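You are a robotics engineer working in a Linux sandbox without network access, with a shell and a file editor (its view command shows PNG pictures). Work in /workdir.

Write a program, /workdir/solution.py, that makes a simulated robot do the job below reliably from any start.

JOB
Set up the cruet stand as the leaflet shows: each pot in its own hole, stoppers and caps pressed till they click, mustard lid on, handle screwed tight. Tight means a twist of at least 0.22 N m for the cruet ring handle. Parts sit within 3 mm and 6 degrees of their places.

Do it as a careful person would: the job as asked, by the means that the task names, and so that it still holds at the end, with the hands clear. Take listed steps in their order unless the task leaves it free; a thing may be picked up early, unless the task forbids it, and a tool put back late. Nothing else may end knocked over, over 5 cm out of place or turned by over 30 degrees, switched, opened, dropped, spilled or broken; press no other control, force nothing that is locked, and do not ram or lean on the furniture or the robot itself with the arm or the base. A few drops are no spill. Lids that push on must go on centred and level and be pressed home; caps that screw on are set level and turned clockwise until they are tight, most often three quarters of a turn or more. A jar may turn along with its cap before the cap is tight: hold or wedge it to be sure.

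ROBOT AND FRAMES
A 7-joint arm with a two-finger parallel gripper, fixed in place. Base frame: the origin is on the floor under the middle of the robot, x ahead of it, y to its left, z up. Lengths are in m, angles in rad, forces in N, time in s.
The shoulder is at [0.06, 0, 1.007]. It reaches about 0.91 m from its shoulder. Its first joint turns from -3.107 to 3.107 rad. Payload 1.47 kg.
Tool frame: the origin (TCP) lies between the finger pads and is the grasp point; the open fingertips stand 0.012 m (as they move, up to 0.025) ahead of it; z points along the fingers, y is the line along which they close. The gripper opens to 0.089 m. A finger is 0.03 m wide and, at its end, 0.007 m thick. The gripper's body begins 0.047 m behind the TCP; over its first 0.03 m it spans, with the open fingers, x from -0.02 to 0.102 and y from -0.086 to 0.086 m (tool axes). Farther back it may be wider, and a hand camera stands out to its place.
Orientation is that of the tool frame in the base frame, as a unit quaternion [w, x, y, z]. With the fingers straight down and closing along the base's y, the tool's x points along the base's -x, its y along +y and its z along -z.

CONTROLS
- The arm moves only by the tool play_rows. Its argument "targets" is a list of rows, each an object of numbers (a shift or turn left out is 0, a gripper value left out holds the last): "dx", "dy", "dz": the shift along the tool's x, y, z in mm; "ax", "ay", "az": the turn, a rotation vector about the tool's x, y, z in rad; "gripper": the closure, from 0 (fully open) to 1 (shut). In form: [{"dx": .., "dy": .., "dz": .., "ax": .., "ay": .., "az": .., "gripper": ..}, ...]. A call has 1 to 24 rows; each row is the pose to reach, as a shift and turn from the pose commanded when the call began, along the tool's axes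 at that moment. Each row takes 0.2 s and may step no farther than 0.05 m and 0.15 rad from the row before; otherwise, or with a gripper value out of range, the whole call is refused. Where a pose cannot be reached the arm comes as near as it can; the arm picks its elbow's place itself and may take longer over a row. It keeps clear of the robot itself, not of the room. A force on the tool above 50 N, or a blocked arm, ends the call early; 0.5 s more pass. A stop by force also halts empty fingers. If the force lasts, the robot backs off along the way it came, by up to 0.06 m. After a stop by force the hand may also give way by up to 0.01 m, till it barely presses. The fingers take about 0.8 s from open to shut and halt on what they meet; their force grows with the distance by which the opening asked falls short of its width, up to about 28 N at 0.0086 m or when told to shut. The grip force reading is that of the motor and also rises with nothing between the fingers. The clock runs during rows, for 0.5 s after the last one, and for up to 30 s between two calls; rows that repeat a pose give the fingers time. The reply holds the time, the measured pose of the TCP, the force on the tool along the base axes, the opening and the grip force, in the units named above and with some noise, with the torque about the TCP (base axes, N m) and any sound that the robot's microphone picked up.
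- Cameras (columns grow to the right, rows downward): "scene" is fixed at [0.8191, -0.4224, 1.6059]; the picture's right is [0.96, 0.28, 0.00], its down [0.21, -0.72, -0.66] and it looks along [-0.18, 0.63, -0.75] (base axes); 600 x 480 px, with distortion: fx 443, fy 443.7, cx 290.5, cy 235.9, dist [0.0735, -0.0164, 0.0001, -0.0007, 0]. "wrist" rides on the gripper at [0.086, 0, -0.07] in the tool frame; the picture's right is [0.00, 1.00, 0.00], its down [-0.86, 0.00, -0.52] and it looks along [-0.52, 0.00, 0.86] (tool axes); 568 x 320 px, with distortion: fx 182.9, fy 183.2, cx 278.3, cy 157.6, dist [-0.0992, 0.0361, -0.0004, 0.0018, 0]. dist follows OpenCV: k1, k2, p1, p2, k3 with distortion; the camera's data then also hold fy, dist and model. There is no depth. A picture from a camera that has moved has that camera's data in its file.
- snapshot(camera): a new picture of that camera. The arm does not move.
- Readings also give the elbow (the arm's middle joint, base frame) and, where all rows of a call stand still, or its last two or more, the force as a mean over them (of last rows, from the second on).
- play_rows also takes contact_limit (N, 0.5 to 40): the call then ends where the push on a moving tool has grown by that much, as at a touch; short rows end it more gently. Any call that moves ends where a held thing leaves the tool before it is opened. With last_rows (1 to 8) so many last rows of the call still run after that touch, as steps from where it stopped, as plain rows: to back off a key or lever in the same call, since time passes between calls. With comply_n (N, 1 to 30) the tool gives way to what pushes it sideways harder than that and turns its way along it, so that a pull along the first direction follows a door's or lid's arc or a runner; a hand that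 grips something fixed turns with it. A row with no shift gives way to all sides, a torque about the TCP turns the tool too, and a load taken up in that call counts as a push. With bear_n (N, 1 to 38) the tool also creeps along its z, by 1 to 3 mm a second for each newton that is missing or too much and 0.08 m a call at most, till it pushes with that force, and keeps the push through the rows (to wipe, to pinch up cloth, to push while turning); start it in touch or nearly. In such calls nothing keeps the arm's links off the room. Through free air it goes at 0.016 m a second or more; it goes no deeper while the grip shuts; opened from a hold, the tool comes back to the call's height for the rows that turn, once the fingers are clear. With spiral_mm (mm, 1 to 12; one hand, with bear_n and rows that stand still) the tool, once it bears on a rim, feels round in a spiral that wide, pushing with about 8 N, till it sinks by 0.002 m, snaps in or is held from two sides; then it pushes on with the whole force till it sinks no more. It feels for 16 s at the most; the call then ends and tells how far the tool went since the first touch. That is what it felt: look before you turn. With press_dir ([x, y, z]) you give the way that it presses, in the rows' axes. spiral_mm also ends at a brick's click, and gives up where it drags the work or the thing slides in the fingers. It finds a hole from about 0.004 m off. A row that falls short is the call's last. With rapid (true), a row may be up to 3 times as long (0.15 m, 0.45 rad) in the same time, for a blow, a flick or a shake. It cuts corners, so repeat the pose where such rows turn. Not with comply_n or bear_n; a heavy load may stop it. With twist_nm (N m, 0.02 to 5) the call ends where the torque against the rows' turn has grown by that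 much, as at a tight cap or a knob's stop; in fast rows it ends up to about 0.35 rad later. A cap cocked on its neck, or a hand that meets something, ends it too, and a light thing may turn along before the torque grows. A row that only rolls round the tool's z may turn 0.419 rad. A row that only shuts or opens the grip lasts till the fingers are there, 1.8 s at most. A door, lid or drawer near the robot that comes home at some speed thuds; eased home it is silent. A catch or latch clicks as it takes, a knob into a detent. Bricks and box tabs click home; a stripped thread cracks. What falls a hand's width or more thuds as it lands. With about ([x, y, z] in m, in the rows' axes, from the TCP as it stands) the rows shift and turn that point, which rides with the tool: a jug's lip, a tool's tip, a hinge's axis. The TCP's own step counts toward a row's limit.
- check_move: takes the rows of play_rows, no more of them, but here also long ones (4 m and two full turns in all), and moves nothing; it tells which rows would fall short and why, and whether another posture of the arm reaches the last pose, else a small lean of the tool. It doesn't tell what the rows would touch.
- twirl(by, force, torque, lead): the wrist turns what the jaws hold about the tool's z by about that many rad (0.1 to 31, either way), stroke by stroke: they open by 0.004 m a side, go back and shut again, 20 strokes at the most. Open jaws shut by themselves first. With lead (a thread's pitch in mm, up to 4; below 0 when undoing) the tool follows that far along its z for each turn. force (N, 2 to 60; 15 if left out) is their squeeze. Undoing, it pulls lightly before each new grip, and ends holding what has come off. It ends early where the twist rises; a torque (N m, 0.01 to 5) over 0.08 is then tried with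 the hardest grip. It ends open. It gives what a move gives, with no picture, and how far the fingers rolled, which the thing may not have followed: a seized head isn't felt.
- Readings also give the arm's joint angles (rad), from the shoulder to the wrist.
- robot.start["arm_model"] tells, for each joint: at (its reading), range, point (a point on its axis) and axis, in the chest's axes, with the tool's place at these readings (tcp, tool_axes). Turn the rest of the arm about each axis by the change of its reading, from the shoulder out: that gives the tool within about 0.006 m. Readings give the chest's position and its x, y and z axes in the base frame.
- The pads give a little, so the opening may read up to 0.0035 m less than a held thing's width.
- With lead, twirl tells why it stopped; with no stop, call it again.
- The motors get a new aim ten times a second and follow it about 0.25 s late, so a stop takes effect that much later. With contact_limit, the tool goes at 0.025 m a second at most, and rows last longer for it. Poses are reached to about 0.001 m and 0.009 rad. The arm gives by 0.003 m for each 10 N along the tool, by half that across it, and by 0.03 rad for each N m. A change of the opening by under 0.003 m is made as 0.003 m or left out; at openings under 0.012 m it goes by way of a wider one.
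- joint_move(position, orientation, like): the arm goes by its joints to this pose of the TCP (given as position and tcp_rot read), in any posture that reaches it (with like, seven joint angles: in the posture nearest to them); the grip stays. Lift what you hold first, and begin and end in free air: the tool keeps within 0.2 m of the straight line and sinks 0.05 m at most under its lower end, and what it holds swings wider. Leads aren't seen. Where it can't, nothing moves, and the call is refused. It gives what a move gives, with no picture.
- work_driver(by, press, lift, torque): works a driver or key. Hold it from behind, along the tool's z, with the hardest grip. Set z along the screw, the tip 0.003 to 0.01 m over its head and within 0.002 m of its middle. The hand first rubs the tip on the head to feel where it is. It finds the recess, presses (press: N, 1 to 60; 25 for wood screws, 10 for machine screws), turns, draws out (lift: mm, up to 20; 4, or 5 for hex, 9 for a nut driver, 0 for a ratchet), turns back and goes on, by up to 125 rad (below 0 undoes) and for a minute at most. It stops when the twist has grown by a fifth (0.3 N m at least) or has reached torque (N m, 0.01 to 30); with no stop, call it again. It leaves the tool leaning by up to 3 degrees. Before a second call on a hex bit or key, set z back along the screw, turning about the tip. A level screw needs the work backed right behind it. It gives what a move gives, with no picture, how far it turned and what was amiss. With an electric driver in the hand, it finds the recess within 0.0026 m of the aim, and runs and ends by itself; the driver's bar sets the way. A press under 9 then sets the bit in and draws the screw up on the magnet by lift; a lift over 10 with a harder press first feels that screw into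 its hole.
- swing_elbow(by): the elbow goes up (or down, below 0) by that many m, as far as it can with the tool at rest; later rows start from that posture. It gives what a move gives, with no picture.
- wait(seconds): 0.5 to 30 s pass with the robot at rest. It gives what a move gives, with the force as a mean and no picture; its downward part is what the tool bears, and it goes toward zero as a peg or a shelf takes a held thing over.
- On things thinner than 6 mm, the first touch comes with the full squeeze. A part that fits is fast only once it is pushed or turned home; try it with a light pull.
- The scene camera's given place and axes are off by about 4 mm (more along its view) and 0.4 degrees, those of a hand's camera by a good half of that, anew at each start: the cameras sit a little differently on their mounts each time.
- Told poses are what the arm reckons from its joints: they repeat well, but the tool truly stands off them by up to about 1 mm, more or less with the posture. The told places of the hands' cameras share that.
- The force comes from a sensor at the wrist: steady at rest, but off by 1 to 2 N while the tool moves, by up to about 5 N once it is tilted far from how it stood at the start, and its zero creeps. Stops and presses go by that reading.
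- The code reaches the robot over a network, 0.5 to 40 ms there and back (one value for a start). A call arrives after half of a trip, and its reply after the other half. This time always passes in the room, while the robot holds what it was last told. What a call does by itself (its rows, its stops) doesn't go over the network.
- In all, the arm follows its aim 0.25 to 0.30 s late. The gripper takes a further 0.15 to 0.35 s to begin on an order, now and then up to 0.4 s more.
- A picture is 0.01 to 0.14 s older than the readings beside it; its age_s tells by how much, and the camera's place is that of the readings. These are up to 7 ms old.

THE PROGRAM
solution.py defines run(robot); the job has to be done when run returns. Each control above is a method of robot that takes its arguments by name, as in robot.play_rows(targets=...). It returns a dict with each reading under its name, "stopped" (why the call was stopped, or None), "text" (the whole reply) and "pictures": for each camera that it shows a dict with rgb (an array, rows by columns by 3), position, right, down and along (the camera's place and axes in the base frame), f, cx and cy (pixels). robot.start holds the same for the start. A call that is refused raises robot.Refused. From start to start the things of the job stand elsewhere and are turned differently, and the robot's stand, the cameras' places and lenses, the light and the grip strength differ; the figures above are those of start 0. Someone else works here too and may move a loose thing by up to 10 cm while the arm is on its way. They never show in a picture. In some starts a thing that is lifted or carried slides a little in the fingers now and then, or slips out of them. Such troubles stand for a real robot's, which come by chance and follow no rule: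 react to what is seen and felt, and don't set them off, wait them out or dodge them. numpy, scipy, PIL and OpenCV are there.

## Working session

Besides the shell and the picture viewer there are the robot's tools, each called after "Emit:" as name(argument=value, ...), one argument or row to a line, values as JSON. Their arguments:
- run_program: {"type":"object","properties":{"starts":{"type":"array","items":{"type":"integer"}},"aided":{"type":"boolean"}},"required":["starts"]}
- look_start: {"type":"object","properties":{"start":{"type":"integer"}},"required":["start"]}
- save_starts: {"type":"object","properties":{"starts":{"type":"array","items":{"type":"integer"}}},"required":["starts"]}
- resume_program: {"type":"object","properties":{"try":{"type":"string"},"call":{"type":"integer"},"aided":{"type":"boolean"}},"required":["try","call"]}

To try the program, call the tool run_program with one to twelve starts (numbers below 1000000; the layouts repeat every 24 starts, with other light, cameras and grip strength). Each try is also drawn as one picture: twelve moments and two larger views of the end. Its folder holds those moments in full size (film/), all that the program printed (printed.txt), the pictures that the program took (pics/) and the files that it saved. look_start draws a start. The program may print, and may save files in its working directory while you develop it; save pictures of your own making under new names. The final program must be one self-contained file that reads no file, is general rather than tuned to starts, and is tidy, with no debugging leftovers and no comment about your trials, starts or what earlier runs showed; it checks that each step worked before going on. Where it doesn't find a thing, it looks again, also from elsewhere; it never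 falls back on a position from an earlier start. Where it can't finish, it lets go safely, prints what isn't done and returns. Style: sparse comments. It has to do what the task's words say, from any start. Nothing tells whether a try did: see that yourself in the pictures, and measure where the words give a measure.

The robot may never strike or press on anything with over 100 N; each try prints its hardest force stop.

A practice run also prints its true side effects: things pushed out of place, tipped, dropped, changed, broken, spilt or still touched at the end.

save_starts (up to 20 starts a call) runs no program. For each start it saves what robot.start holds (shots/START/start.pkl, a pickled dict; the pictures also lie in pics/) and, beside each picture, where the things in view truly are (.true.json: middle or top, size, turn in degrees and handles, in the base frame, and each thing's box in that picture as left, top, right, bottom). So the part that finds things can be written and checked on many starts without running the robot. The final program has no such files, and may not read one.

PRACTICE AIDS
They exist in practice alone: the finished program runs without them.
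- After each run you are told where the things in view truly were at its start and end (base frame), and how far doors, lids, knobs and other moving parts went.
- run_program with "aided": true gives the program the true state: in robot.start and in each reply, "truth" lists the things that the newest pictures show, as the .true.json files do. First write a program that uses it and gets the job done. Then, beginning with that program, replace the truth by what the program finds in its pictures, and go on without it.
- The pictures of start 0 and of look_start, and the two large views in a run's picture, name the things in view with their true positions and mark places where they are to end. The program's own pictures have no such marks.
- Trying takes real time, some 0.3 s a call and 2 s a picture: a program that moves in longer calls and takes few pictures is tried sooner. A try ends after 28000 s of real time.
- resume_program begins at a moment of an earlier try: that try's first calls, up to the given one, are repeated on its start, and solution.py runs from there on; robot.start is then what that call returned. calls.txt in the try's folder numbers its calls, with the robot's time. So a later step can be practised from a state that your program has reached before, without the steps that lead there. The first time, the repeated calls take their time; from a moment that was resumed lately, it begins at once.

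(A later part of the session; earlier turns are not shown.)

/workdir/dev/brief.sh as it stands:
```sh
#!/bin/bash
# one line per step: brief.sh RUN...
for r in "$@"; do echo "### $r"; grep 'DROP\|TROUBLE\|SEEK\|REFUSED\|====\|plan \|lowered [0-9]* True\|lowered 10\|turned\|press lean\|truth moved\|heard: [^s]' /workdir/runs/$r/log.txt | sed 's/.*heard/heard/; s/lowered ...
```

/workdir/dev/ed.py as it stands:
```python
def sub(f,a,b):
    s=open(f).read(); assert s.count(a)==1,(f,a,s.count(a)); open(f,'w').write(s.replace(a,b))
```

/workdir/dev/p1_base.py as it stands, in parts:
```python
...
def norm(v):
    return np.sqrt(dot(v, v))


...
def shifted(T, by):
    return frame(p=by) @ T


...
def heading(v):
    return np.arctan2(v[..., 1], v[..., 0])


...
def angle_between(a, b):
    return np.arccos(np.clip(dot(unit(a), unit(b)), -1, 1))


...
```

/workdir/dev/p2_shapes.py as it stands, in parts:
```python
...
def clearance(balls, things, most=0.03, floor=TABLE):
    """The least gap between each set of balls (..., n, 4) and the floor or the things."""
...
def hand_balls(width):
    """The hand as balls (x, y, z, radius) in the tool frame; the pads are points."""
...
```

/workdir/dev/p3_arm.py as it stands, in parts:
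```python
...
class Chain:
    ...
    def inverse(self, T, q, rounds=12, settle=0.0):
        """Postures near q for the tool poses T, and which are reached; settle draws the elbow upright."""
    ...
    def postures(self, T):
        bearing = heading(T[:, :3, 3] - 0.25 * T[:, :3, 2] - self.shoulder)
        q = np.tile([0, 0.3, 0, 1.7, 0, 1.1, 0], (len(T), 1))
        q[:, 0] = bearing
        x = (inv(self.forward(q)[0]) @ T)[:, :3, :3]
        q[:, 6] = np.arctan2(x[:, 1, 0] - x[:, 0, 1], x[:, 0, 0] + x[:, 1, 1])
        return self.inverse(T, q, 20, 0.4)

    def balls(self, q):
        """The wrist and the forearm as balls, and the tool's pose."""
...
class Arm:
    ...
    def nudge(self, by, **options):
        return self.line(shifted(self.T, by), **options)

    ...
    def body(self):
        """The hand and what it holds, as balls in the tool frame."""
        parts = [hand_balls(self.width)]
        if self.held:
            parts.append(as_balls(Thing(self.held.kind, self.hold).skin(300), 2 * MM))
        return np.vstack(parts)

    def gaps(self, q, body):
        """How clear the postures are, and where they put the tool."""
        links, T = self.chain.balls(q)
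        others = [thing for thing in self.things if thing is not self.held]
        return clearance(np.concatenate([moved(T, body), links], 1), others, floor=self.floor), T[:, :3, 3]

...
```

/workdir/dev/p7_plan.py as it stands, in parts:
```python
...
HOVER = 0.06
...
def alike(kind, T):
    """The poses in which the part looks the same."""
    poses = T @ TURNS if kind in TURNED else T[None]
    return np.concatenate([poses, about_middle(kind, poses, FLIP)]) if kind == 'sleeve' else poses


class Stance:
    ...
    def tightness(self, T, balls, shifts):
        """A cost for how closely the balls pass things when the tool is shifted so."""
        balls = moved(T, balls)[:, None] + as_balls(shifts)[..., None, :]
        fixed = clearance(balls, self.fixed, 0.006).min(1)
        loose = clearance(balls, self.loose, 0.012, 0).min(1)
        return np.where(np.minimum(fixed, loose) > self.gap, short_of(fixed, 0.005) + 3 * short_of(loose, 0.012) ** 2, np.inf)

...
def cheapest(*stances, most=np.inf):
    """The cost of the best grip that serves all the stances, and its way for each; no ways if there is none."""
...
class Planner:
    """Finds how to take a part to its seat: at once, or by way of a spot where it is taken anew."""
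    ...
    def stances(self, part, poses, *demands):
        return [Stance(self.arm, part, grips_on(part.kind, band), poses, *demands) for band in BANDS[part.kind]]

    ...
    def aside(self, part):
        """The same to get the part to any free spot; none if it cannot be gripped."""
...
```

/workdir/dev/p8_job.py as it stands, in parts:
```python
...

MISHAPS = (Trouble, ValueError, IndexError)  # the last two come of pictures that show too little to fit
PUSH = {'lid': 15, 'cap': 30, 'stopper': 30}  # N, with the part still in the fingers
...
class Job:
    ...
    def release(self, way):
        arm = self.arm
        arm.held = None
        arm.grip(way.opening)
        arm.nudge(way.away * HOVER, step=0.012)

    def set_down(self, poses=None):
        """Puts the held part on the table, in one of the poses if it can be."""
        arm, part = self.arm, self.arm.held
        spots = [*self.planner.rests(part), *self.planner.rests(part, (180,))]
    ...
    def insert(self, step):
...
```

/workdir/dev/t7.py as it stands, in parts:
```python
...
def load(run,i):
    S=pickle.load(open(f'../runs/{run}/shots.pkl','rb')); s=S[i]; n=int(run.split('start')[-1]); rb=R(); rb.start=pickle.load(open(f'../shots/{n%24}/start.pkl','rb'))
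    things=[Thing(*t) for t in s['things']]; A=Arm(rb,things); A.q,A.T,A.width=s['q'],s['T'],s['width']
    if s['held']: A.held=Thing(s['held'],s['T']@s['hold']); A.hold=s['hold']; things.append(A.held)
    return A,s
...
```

```bash
cd /workdir/dev; tail -1 /tmp/train11.txt; W=700 ./brief.sh $(cd ../runs; ls -d 032_*); awk '/========= the sleeve/{f=1} f' ../runs/032_start384/log.txt | head -70 | cut -c1-200; grep "sleeve" ../runs/032_start384/log.txt | head -5
```

```text
12000 loss 0.3991 edge 0.3097 2547s
### 032_start384
 sleeve: |TROUBLE the fingers missed the sleeve  |SEEK sleeve | p inf best 20.0 staged |TROUBLE the sleeve cannot be gripped where it is  | p inf best 20.0 staged |TROUBLE the sleeve cannot be gripped where it is  | p inf best 20.0 staged |TROUBLE the sleeve cannot be gripped where it is  | p inf best 20.0 staged |TROUBLE the sleeve cannot be gripped where it is  sleeve: | p inf best 20.0 staged |TROUBLE the sleeve cannot be gripped where it is  | p inf best 20.0 staged |TROUBLE the sleeve cannot be gripped where it is  | p inf best 20.0 staged |TROUBLE the sleeve cannot be gripped where it is  | p inf best 20.0 staged |TROUBLE the sleeve cannot be gripped where it is  | p inf best 20.0 stag

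### 032_start385
 sleeve: gallery: mustard: pepper: salt: |SEEK salt lid: | L100 [0.292 0.606 3.519] | press cap: cap: vinegar: oil: stopper: stopper: handle: | p 7.2 best 7.2  | turned 4.06

### 032_start386
 sleeve: | L100 [-0.67 -0.234 34.178] gallery: | L100 [ 0.176 0.163 26.663] mustard: pepper: | p inf best 6.0 staged |TROUBLE the pepper slipped out  |SEEK pepper | p inf best 6.2 staged | p 4.7 best 4.7  salt: lid: cap: cap: vinegar: oil: |TROUBLE there is no place to look from  stopper: stopper: |SEEK stopper | p 10.0 best 8.4 staged handle: | p 4.5 best 4.5  | turned 3.98

### 032_start387
 sleeve: gallery: mustard: pepper: salt: lid: cap: cap: vinegar: | p 4.1 best 4.1  |TROUBLE there is no place to look from  oil: stopper: stopper: handle: | p 5.4 best 5.4  | L100 [-0.659 0.053 5.592] | turned 4.07

### 032_start388
 sleeve: gallery: | L100 [-0.153 -0.202 0.179] mustard: pepper: salt: lid: cap: cap: vinegar: oil: stopper: stopper: handle: | p 4.6 best 4.6  | L100 [ 0.173 -0.984 5.664] | turned 3.96

### 032_start389
 sleeve: | L100 [ 1.217 -1.149 0.609] gallery: mustard: | L100 [1.02 1.61 0.663] pepper: salt: | p 5.4 best 5.4  lid: cap: cap: vinegar: oil: stopper: | press stopper: handle: | p 6.9 best 6.9  | L100 [ 0.89 -0.989 4.06 ] | turned 3.94

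### 032_start390
 sleeve: gallery: | L100 [-0.267 -1.132 25.279] mustard: | L100 [ 0.892 0.711 26.513] pepper: salt: lid: cap: cap: vinegar: oil: stopper: stopper: handle: | p 4.2 best 4.2  | L100 [-0.741 -0.515 5.251] | turned 3.92

### 032_start391
 sleeve: |TROUBLE the sleeve is not where it was  gallery: | L100 [-0.78 0.327 0.463] mustard: pepper: salt: lid: cap: | p 4.5 best 4.5  cap: vinegar: oil: stopper: | p 5.0 best 5.0  | L100 [ 2.188 1.448 10.915] stopper: handle: | p 6.6 best 6.6  | turned 3.86

### 032_start392
 sleeve: gallery: mustard: | L100 [0.157 0.11 0.655] pepper: | p 4.9 best 4.9  salt: |SEEK salt | p 4.2 best 4.2  lid: cap: cap: vinegar: | p 5.2 best 5.2  |TROUBLE there is no place to look from  oil: stopper: | press stopper: | p inf best 15.5 staged | REFUSED joint_move it found no way there; nothing moved | p 9.6 best 7.8 staged | REFUSED joint_move it found no way there; nothing moved handle: | p 8.6 best 7.3 staged | p 5.2 best 5.2  | turned 3.95

### 032_start393
 sleeve: gallery: | L100 [-0.202 0.027 26.857] mustard: pepper: salt: lid: cap: cap: vinegar: | p inf best 4.4 staged oil: stopper: stopper: handle: | L100 [-1.226 -1.704 5.157] | turned 3.85

### 032_start394
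 sleeve: gallery: | L100 [-0.384 -0.536 25.552] mustard: pepper: salt: lid: cap: cap: vinegar: oil: stopper: | p 4.5 best 4.5  |TROUBLE the stopper slipped out  |SEEK stopper | p inf best 12.1 staged | p 9.7 best 9.7  | REFUSED joint_move it found no way there; nothing moved stopper: handle: | p 5.6 best 5.6  | turned 3.84

### 032_start395
 sleeve: gallery: mustard: pepper: salt: lid: cap: cap: vinegar: oil: stopper: stopper: handle: | p 5.4 best 5.4  | L100 [-0.798 -0.572 5.007] | turned 3.89

========= the sleeve on the foot
    . 28 75.1 joint_move {} [0.7928, 0.0733, 0.8719] [-0.1, 0.2, 0.1] 0.0888
    . 29 76.6 joint_move {} [0.8837, -0.086, 0.839] [0.3, 0.2, 0.2] 0.0888
    . 30 picture #12
    . 31 80.8 joint_move {} [0.8565, -0.0101, 0.8212] [0.0, 0.2, 0.0] 0.0888
    . 32 picture #13
  examine sleeve 0.86 lead 0.86 [0.89 0.83] ERR [-1.  -0.6  0.2] tilt 21/20
  off seat [ 295.37  -299.769  -17.828] tilt 21 False False
  plan sleeve direct 2.1 best 2.1 
  grasp lean 50 tilt 32 hold [-21.321  -0.     27.728] opening 48 away [-0.  -0.1  1. ] j7 0.2
    . 33 82.9 play_rows {'n': 1, 'to': [0.459]} [0.8565, -0.0101, 0.8211] [0.0, 0.1, 0.1] 0.0476
    . 34 84.8 joint_move {} [0.8795, -0.0945, 0.8388] [0.1, 0.1, 0.1] 0.0476
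    . 35 picture #14
  confirm 0.84 0.85 shift 0.7
  confirmed ERR [-0.7 -0.8 -0.1] tilt 21/20
    . 36 86.5 play_rows {'n': 1, 'to': [-12.0, 0.8, 21.1, -0.0, -0.004, 0.001]} [0.8815, -0.0926, 0.8155] [0.0, 0.1, 0.2] 0.0476
    . 37 88.6 play_rows {'contact_limit': 5, 'n': 7, 'to': [-18.5, -0.4, 29.5, 0.001, 0.004, 0.001]} [0.8823, -0.0872, 0.781] [0.0, 0.2, 0.2] 0.0476
    . 38 89.3 play_rows {'contact_limit': 5, 'n': 1, 'to': [-0.8, -0.3, 1.8, 0.003, 0.004, 0.001]} [0.8834, -0.0862, 0.7789] [0.0, 0.3, 0.0] 0.0476
    . 39 90.8 play_rows {'contact_limit': 5, 'n': 1, 'to': [-0.3, 0.7, -0.6, -0.006, -0.001, -0.005]} [0.8822, -0.0872, 0.7783] [0.0, 0.1, 0.2] 0.0476
    . 40 91.6 play_rows {'contact_limit': 5, 'n': 1, 'to': [0.7, -0.7, -0.5, -0.0, -0.004, 0.001]} [0.8826, -0.0873, 0.7798] [0.0, 0.0, 0.3] 0.0476
    . 41 93.2 play_rows {'n': 1, 'to': [1.0]} [0.8825, -0.0872, 0.7794] [0.1, 0.1, 0.2] 0.0
    . 42 94.7 play_rows {'n': 1, 'to': [0.459]} [0.8825, -0.0873, 0.7794] [0.1, 0.0, 0.3] 0.0476
    . 43 95.8 play_rows {'n': 2, 'to': [30.8, -0.4, -51.1, 0.004, 0.003, -0.0]} [0.8801, -0.095, 0.8383] [-0.2, -0.1, 0.4] 0.0476
TROUBLE the fingers missed the sleeve 
    . 44 98.4 play_rows {'contact_limit': 15, 'n': 2, 'to': [25.7, -7.6, -42.2, 0.0, 0.0, 0.0]} [0.8797, -0.0949, 0.8887] [0.3, -0.1, -0.1] 0.0476
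    . 45 101.5 joint_move {} [0.878, -0.0866, 0.8431] [0.0, 0.0, 0.4] 0.0476
    . 46 picture #15
    . 47 105.6 joint_move {} [0.8254, -0.0278, 0.8251] [-0.1, -0.2, 0.0] 0.0476
    . 48 picture #16
SEEK sleeve
    . 49 107.3 play_rows {'n': 1, 'to': [0.0]} [0.8251, -0.0276, 0.8251] [0.1, -0.1, 0.2] 0.0888
    . 50 108.6 joint_move {} [0.8219, 0.0102, 0.9361] [0.0, -0.3, 0.1] 0.0888
    . 51 picture #17
    . 52 112.9 joint_move {} [0.7951, -0.1208, 0.93] [0.1, 0.0, 0.1] 0.0888
    . 53 picture #18
    . 54 116.5 joint_move {} [0.8218, -0.1781, 0.9349] [0.0, 0.0, 0.1] 0.0888
    . 55 picture #19
  find sleeve [(array([ 0.958, -0.143,  0.754]), 0.31)]
    . 56 120.7 joint_move {} [0.9015, -0.1432, 0.8226] [0.0, -0.4, 0.7] 0.0888
    . 57 picture #20
    . 58 122.1 joint_move {} [0.9009, -0.1436, 0.8524] [0.1, -0.1, 0.4] 0.0888
    . 59 126.0 joint_move {} [0.9023, -0.1319, 0.8505] [0.1, 0.3, 0.3] 0.0888
    . 60 129.8 joint_move {} [0.9054, -0.1217, 0.8524] [0.0, -0.1, 0.3] 0.0888
    . 61 130.8 joint_move {} [0.9053, -0.1216, 0.8231] [0.0, 0.3, -0.3] 0.0888
    . 62 picture #21
    . 63 134.8 joint_move {} [0.89, -0.1802, 0.8255] [0.0, 0.0, 0.1] 0.0888
    . 64 138.4 joint_move {} [0.873, -0.238, 0.8342] [0.2, -0.3, 0.3] 0.0888
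    . 65 picture #22
  find sleeve [(array([ 0.956, -0.144,  0.754]), 0.76), (array([ 0.956, -0.144,  0.754]), 0.76), (array([ 0.956, -0.144,  0.754]), 0.76), (array([ 0.956, -0.144,  0.754]), 0.76)]
    . 66 140.5 joint_move {} [0.8712, -0.239, 0.8336] [0.0, -0.1, 0.3] 0.0888
    . 67 picture #23
    . 68 144.5 joint_move {} [0.8883, -0.1817, 0.8245] [0.2, -0.1, -0.1] 0.0888
    . 69 148.1 joint_move {} [0.9037, -0.122, 0.8228] [0.1, 0.3, 0.8] 0.0888
    . 70 picture #24
  examine sleeve 0.73 lead 0.73 [0.51 0.84] ERR [-0.1  0.2  1. ] tilt 180/0
  off seat [ 367.302 -359.92   -21.059] tilt 0 False False
  plan sleeve direct inf best 20.0 staged
    . 71 151.3 joint_move {} [0.9035, -0.122, 0.8233] [0.1, -0.2, 0.4] 0.0888
    . 72 picture #25
    . 73 152.6 joint_move {} [0.8888, -0.1955, 0.8181] [-0.1, -0.4, 0.6] 0.0888
    . 74 picture #26
  examine sleeve 0.81 lead 0.81 [0.87 0.72] ERR [0.1 0.2 0.5] tilt 0/0
TROUBLE the sleeve cannot be gripped where it is 
    . 75 156.3 play_rows {'contact_limit': 15, 'n': 2, 'to': [-32.3, 0.1, -38.2, 0.0, 0.0, -0.0]} [0.8892, -0.1961, 0.8677] [-0.1, -0.1, 0.2] 0.0888
    . 76 157.4 joint_move {} [0.904, -0.1222, 0.8236] [0.6, 0.1, -0.1] 0.0888
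    . 77 picture #27
    . 78 158.8 joint_move {} [0.8891, -0.1967, 0.817] [0.1, 0.2, 0.6] 0.0888
    . 79 picture #28
  examine sleeve 0.83 lead 0.83 [0.87 0.76] ERR [0.3 0.7 0.3] tilt 0/0
  off seat [ 367.735 -359.446  -21.737] tilt 0 False False
  find sleeve [(array([ 0.892, -0.088,  0.757]), 0.61), (array([ 0.892, -0.088,  0.757]), 0.61), (array([ 0.892, -0.088,  0.757]), 0.61), (array([ 0.892, -0.088,  0.757]), 0.61)]
   survey sleeve [ 0.892 -0.088  0.757] ERR [ 7.  -4.8 -1. ] tilt 8/20
   calibrated sleeve [ 0.89  -0.084  0.754] ERR [ 4.6 -1.1 -4.2] tilt 10/20
========= the sleeve on the foot
  examine sleeve 0.86 lead 0.86 [0.89 0.83] ERR [-1.  -0.6  0.2] tilt 21/20
```

View /workdir/runs/032_start384/film.png

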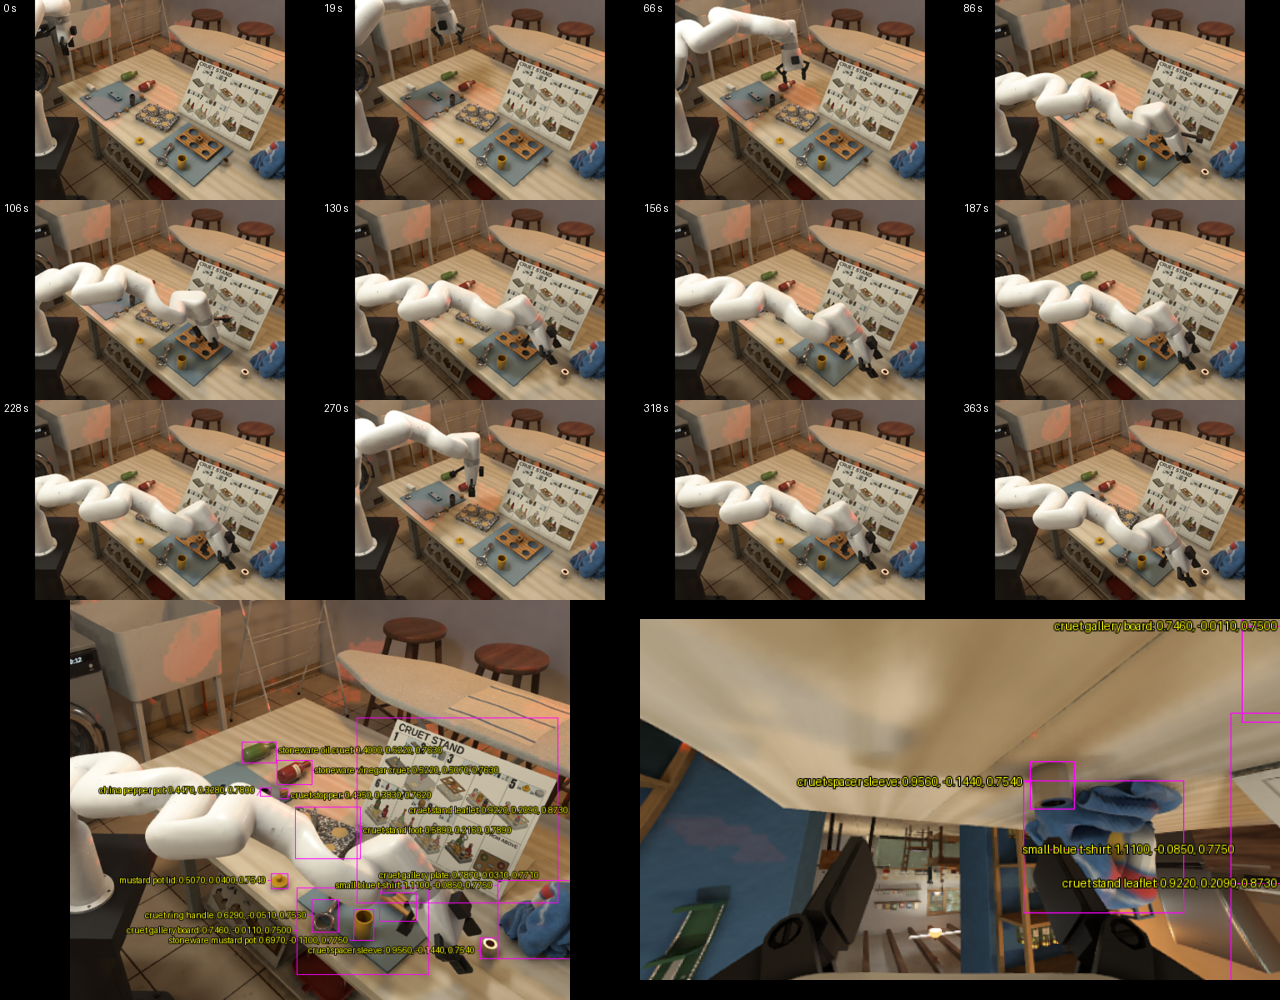

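```bash
cd /workdir/dev; export OPENBLAS_NUM_THREADS=1; cat > /tmp/a.py <<'E'
import sys; sys.path.insert(0,'/workdir/dev')
from t7 import *
import time
for run,i,kind in (('032_start384',28,'sleeve'),):
    A,s=load(run,i); P=Planner(A)
    part=[t for t in A.things if t.kind==kind][0]
    print(part.middle,part.axis,norm((part.middle-A.chain.shoulder)[:2]),heading(part.middle-A.chain.shoulder)/DEG,heading(part.axis)/DEG)
    S=P.stances(part,alike(kind,part.T))[0]
    print(S.unchecked.sum())
    T=S.poses[None]@inv(S.grips.holds)[:,None]
    st=norm(T[...,:3,3]-0.272*T[...,:3,2]-A.chain.shoulder); print(st.min())
    hand=hand_balls(S.grips.width+.009)
    low=(T[...,2,3][...,None]+T[...,2,:3]@hand[:,:3].T-hand[:,3]).min(-1)
    ok=(low>TABLE+GAP)&(st<.74); print('min stretch with table clearance',st[ok].min(),ok.sum())
    Ts=T[ok]; tilt=angle_between(Ts[:,:3,2],-UP)/DEG
    free=np.isfinite(S.tightness(Ts,hand,np.zeros((1,3))))
    q,r=A.chain.postures(Ts); r2=A.chain.inverse(shifted(Ts,UP*.05),q,6)[1]; c=clearance(A.chain.balls(q)[0],S.fixed+S.loose)
    for tl in np.unique(tilt.round(-1)):
        m=tilt.round(-1)==tl; print(tl,m.sum(),'free',(m&free).sum(),'reach',(m&free&r).sum(),'rise',(m&free&r&r2).sum(),'links',(m&free&r&r2&(c>.01)).sum(),st[ok][m].min().round(3),q[m][st[ok][m].argmin()])
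    print(cheapest(S)[0]); print(P.aside(part))
print(A.robot.start['arm_model'])
E
python3 /tmp/a.py
```

```text
[ 0.956 -0.144  0.755] [-0.  0.  1.] 0.9076836936442004 -9.109313057295179 145.71243592945072
468
0.6498194432204296
min stretch with table clearance 0.6516310510259622 734
40.0 216 free 202 reach 0 rise 0 links 0 0.716 [-0.208  1.14   0.063  1.22   0.108  0.276 -0.266]
50.0 176 free 170 reach 0 rise 0 links 0 0.684 [-0.173  1.7    0.094  0.62   0.155  0.375 -0.325]
60.0 222 free 222 reach 0 rise 0 links 0 0.663 [-0.258  1.542  0.353  0.628  0.154 -0.034 -0.569]
70.0 120 free 68 reach 0 rise 0 links 0 0.652 [-0.309  1.763  0.825  0.62  -0.414 -0.137 -0.496]
inf
None
{'at': [-1.66993, -0.90356, 1.13673, 2.15531, 0.79535, 1.505, 2.33141], 'range': [[-3.05433, 3.05433], [-2.02458, 2.05949], [-3.05433, 3.05433], [-0.05236, 3.15905], [-3.05433, 3.05433], [-1.65806, 3.10669], [-3.05433, 3.05433]], 'point': [[0.06, 0.0, 0.0], [0.06, 0.0, 0.0], [0.0828, 0.229, 0.1813], [0.1288, 0.2107, 0.1986], [0.4072, -0.001, 0.2302], [0.4072, -0.001, 0.2302], [0.4596, -0.056, 0.1332]], 'axis': [[0.0, 0.0, 1.0], [0.9951, -0.099, 0.0], [0.0778, 0.7817, 0.6188], [0.4741, 0.517, -0.7127], [0.6885, -0.7222, -0.0659], [0.7238, 0.69, -0.0003], [-0.0003, -0.0001, -1.0]], 'slides': [False, False, False, False, False, False, False], 'tcp': [0.4596, -0.056, -0.0166], 'tool_axes': [[-1.0, -0.0009, 0.0003], [-0.0009, 1.0, -0.0001], [-0.0003, -0.0001, -1.0]]}
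```

```bash
cd /workdir/dev; export OPENBLAS_NUM_THREADS=1; python3 - <<'E'
from ed import sub
sub('p8_job.py',"""        arm.nudge(way.away * HOVER, step=0.012)

    def set_down""","""        arm.nudge(way.away * HOVER, step=0.012)
        if arm.gaps(arm.q[None], arm.body())[0] < 0.015:
            arm.nudge(UP * 0.045, contact_limit=10)

    def set_down""")
sub('p8_job.py',"MISHAPS = (Trouble, ValueError, IndexError)  # the last two come of pictures that show too little to fit","MISHAPS = (Trouble, ValueError, IndexError, cv2.error)  # the others come of pictures that show too little to fit")
E
grep -B12 -A22 "TROUBLE" ../runs/032_start391/log.txt | grep -v '^    \.' | cut -c1-200; grep -B6 -A3 "slipped" ../runs/032_start386/log.txt ../runs/032_start394/log.txt -h | cut -c1-200; for r in ../runs/032_*; do echo $r; grep "inspect" $r/log.txt | tail -13 | awk '{printf "%s ", $2; $1="";$2=""; gsub(/ /,""); printf "%s; ", $0}' | cut -c1-700; echo; done | head -8
```

```text
  examine sleeve 0.92 lead 0.92 [0.92 0.88] ERR [ 0.2 -0.4 -0.2] tilt 180/0
  off seat [ 153.28  -540.889  -22.02 ] tilt 0 False False
  plan sleeve direct 1.2 best 1.2 
  grasp lean 10 tilt 10 hold [-3.473  0.    34.568] opening 48 away [-0. -0.  1.] j7 -2.4
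  confirm 0.28 0.28 shift 1.7
TROUBLE the sleeve is not where it was 
  examine sleeve 0.92 lead 0.92 [0.87 0.91] ERR [-0.  -0.4 -0.2] tilt 180/0
  off seat [ 153.075 -540.859  -22.05 ] tilt 0 False False
  plan sleeve direct 1.2 best 1.2 
  grasp lean 10 tilt 10 hold [-3.473  0.    34.568] opening 48 away [-0. -0.  1.] j7 -2.4
  confirm 0.52 0.54 shift 1.3
  confirmed ERR [-0.  -0.2 -0.3] tilt 180/0
  hold [-3.748  0.    35.327] lean 9.7
    . 144 225.9 play_rows {'contact_limit': 5, 'n': 1, 'to': [-0.5, 0.1, 2.5, 0.003, -0.002, 0.002]} [0.4729, 0.548, 0.7707] [-0.3, -0.2, 0.6] 0.0536
    . 145 226.6 play_rows {'contact_limit': 5, 'n': 1, 'to': [-0.7, 0.0, 0.2, 0.003, -0.002, 0.002]} [0.4718, 0.5476, 0.771] [-0.3, -0.2, 0.2] 0.0536
    . 146 227.4 play_rows {'contact_limit': 5, 'n': 1, 'to': [0.3, 0.5, 0.5, 0.003, -0.002, 0.002]} [0.4725, 0.5471, 0.7697] [-0.2, -0.3, 0.2] 0.0532
    . 147 228.7 play_rows {'n': 1, 'to': [1.0]} [0.4728, 0.547, 0.7701] [-0.6, -0.3, 0.6] 0.0324
  hold [-47.243   0.     14.243] lean 89.9
    . 148 230.2 play_rows {'n': 5, 'to': [-0.4, -0.5, -50.0, -0.0, 0.0, -0.0]} [0.4727, 0.5473, 0.8207] [-0.1, -0.2, 0.3] 0.0 stopped in row 5: the held thing left the tool; the commanded pose is now 
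TROUBLE the pepper slipped out 
    . 149 231.4 play_rows {'n': 1, 'to': [0.865]} [0.4727, 0.5472, 0.8204] [-0.4, -0.4, 0.2] 0.012
    . 150 233.9 play_rows {'contact_limit': 15, 'n': 2, 'to': [-0.4, -0.5, -50.0, -0.0, 0.0, -0.0]} [0.4722, 0.5472, 0.8703] [-0.5, -0.2, 0.0] 0.012
SEEK pepper
--
  hold [14.38  0.   40.19] lean -10.4
    . 415 568.4 play_rows {'n': 5, 'to': [-9.0, 0.1, -49.2, -0.0, 0.0, 0.0]} [0.2997, 0.4008, 0.8403] [0.5, 0.9, 0.2] 0.0232
  in hand firm 0.63 [ 0.1  0.  -0.1] 0.2 slid 0.63 [ 0.  0. -0.] 0.0 prior ERR [ 0.  -0.  -0.5] tilt 0/0
    . 416 picture #97
  insert lean -10 tilt 10 hold [14.38  0.   40.19] opening 44 away [ 0. -0.  1.] j7 -2.9
    . 417 570.0 joint_move {'offlike': np.float64(0.17)} [0.4677, 0.4258, 0.8995] [1.9, 0.6, 0.3] 0.0 stopped: the held thing left the tool; the commanded pose is now the measured one
TROUBLE the stopper slipped out 
    . 418 571.4 play_rows {'n': 1, 'to': [0.865]} [0.4688, 0.4238, 0.9007] [0.3, 0.6, 0.1] 0.012
    . 419 573.9 play_rows {'contact_limit': 15, 'n': 2, 'to': [-8.1, -0.8, -49.3, -0.0, -0.0, 0.0]} [0.4684, 0.423, 0.9505] [0.1, 0.9, -0.3] 0.012
SEEK stopper
../runs/032_start384

../runs/032_start385
sleeve [[0.0,0.0],[0.0,0.0],[0.0,0.0]]; gallery [[0.57,0.93],[0.53,0.84],[0.53,0.86]]; mustard [[0.02,0.2],[0.22,0.84],[0.27,0.87]]; pepper [[0.05,0.01],[0.18,0.97],[0.23,0.73]]; salt [[0.03,0.0],[0.22,0.72],[0.2,0.75]]; lid [[0.1,0.2],[0.65,0.83],[0.77,0.91]]; cap [[0.07,0.02],[0.73,0.79],[0.53,0.79]]; cap [[0.05,0.04],[0.25,0.8],[0.72,0.76]]; vinegar [[0.72,0.84],[0.72,0.91],[0.38,0.94]]; oil [[0.77,0.88],[0.3,0.58],[0.68,0.9]]; stopper [[0.6,0.78],[0.5,0.95],[0.27,0.06]]; stopper [[0.53,0.89],[0.03,0.22],[0.58,0.9]]; handle [[0.98,0.64],[0.97,0.83],[0.97,0.66]]; 

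../runs/032_start386
sleeve [[0.0,0.0],[0.0,0.0],[0.0,0.0]]; gallery [[0.63,0.94],[0.53,0.94],[0.48,0.85]]; mustard [[0.05,0.07],[0.22,0.74],[0.28,0.56]]; pepper [[0.08,0.01],[0.28,0.83],[0.23,0.69]]; salt [[0.07,0.0],[0.17,0.9],[0.22,0.68]]; lid [[0.1,0.16],[0.77,0.86],[0.77,0.89]]; cap [[0.1,0.04],[0.67,0.67],[0.73,0.75]]; cap [[0.08,0.32],[0.77,0.82],[0.68,0.71]]; vinegar [[0.72,0.88],[0.47,0.85],[0.72,0.82]]; oil [[0.78,0.89],[0.6,0.83],[0.4,0.84]]; stopper [[0.58,0.82],[0.23,0.24],[0.47,0.75]]; stopper [[0.52,0.82],[0.27,0.8],[0.53,0.67]]; handle [[0.95,0.58],[0.98,0.81],[0.97,0.54]]; 
```

```bash
cd /workdir/dev; export OPENBLAS_NUM_THREADS=1; grep -B2 "confirm 0.28\|confirm 0.52" ../runs/032_start391/log.txt | grep picture; cat mo.py | head -30; cat ../runs/032_*/log.txt | grep -h "^  confirm " | awk '{m=($2>$3)?$2:$3; b=int(m*10); h[b]++} END{for(i=0;i<10;i++) print i/10, h[i]}'
```

```text
    . 56 picture #19
    . 64 picture #22
# montage of a run's shots with the net's output: mo.py RUN idx...
import sys,pickle,cv2,numpy as np
from label import *
from p4_view import Segmenter,CLASSES
net=Segmenter(); S=pickle.load(open('../runs/'+sys.argv[1]+'/shots.pkl','rb'))
COL=dict(board=(0,0,120),leaflet=(90,90,90),foot=(140,90,40),gallery=(0,160,160),sleeve=(255,0,255),mustard=(255,255,0),lid=(255,140,0),salt=(255,255,255),pepper=(255,0,0),cap=(0,255,255),oil=(0,255,0),vinegar=(150,0,60),stopper=(255,170,170),handle=(120,120,255),mark=(0,0,0))
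T=[]
for i in map(int,sys.argv[2:]):
    rgb=S[i]['rgb'][:288]; m=net(rgb); o=sum(m[k][...,None]/255.*np.array(COL[k]) for k in CLASSES[:-1])*(1-.6*m['mark'][...,None]/255.)
    t=np.hstack([rgb,o.clip(0,255).astype(np.uint8)]).copy(); cv2.putText(t,str(i),(4,16),0,.6,(255,255,0),2); T.append(t)
cv2.imwrite('/tmp/m.png',np.vstack(T)[...,::-1])
0 
0.1 
0.2 1
0.3 
0.4 
0.5 4
0.6 11
0.7 25
0.8 39
0.9 89
```

```bash
cd /workdir/dev; export OPENBLAS_NUM_THREADS=1; python3 mo.py 032_start391 18 19 22
```

```text
(no output)
```

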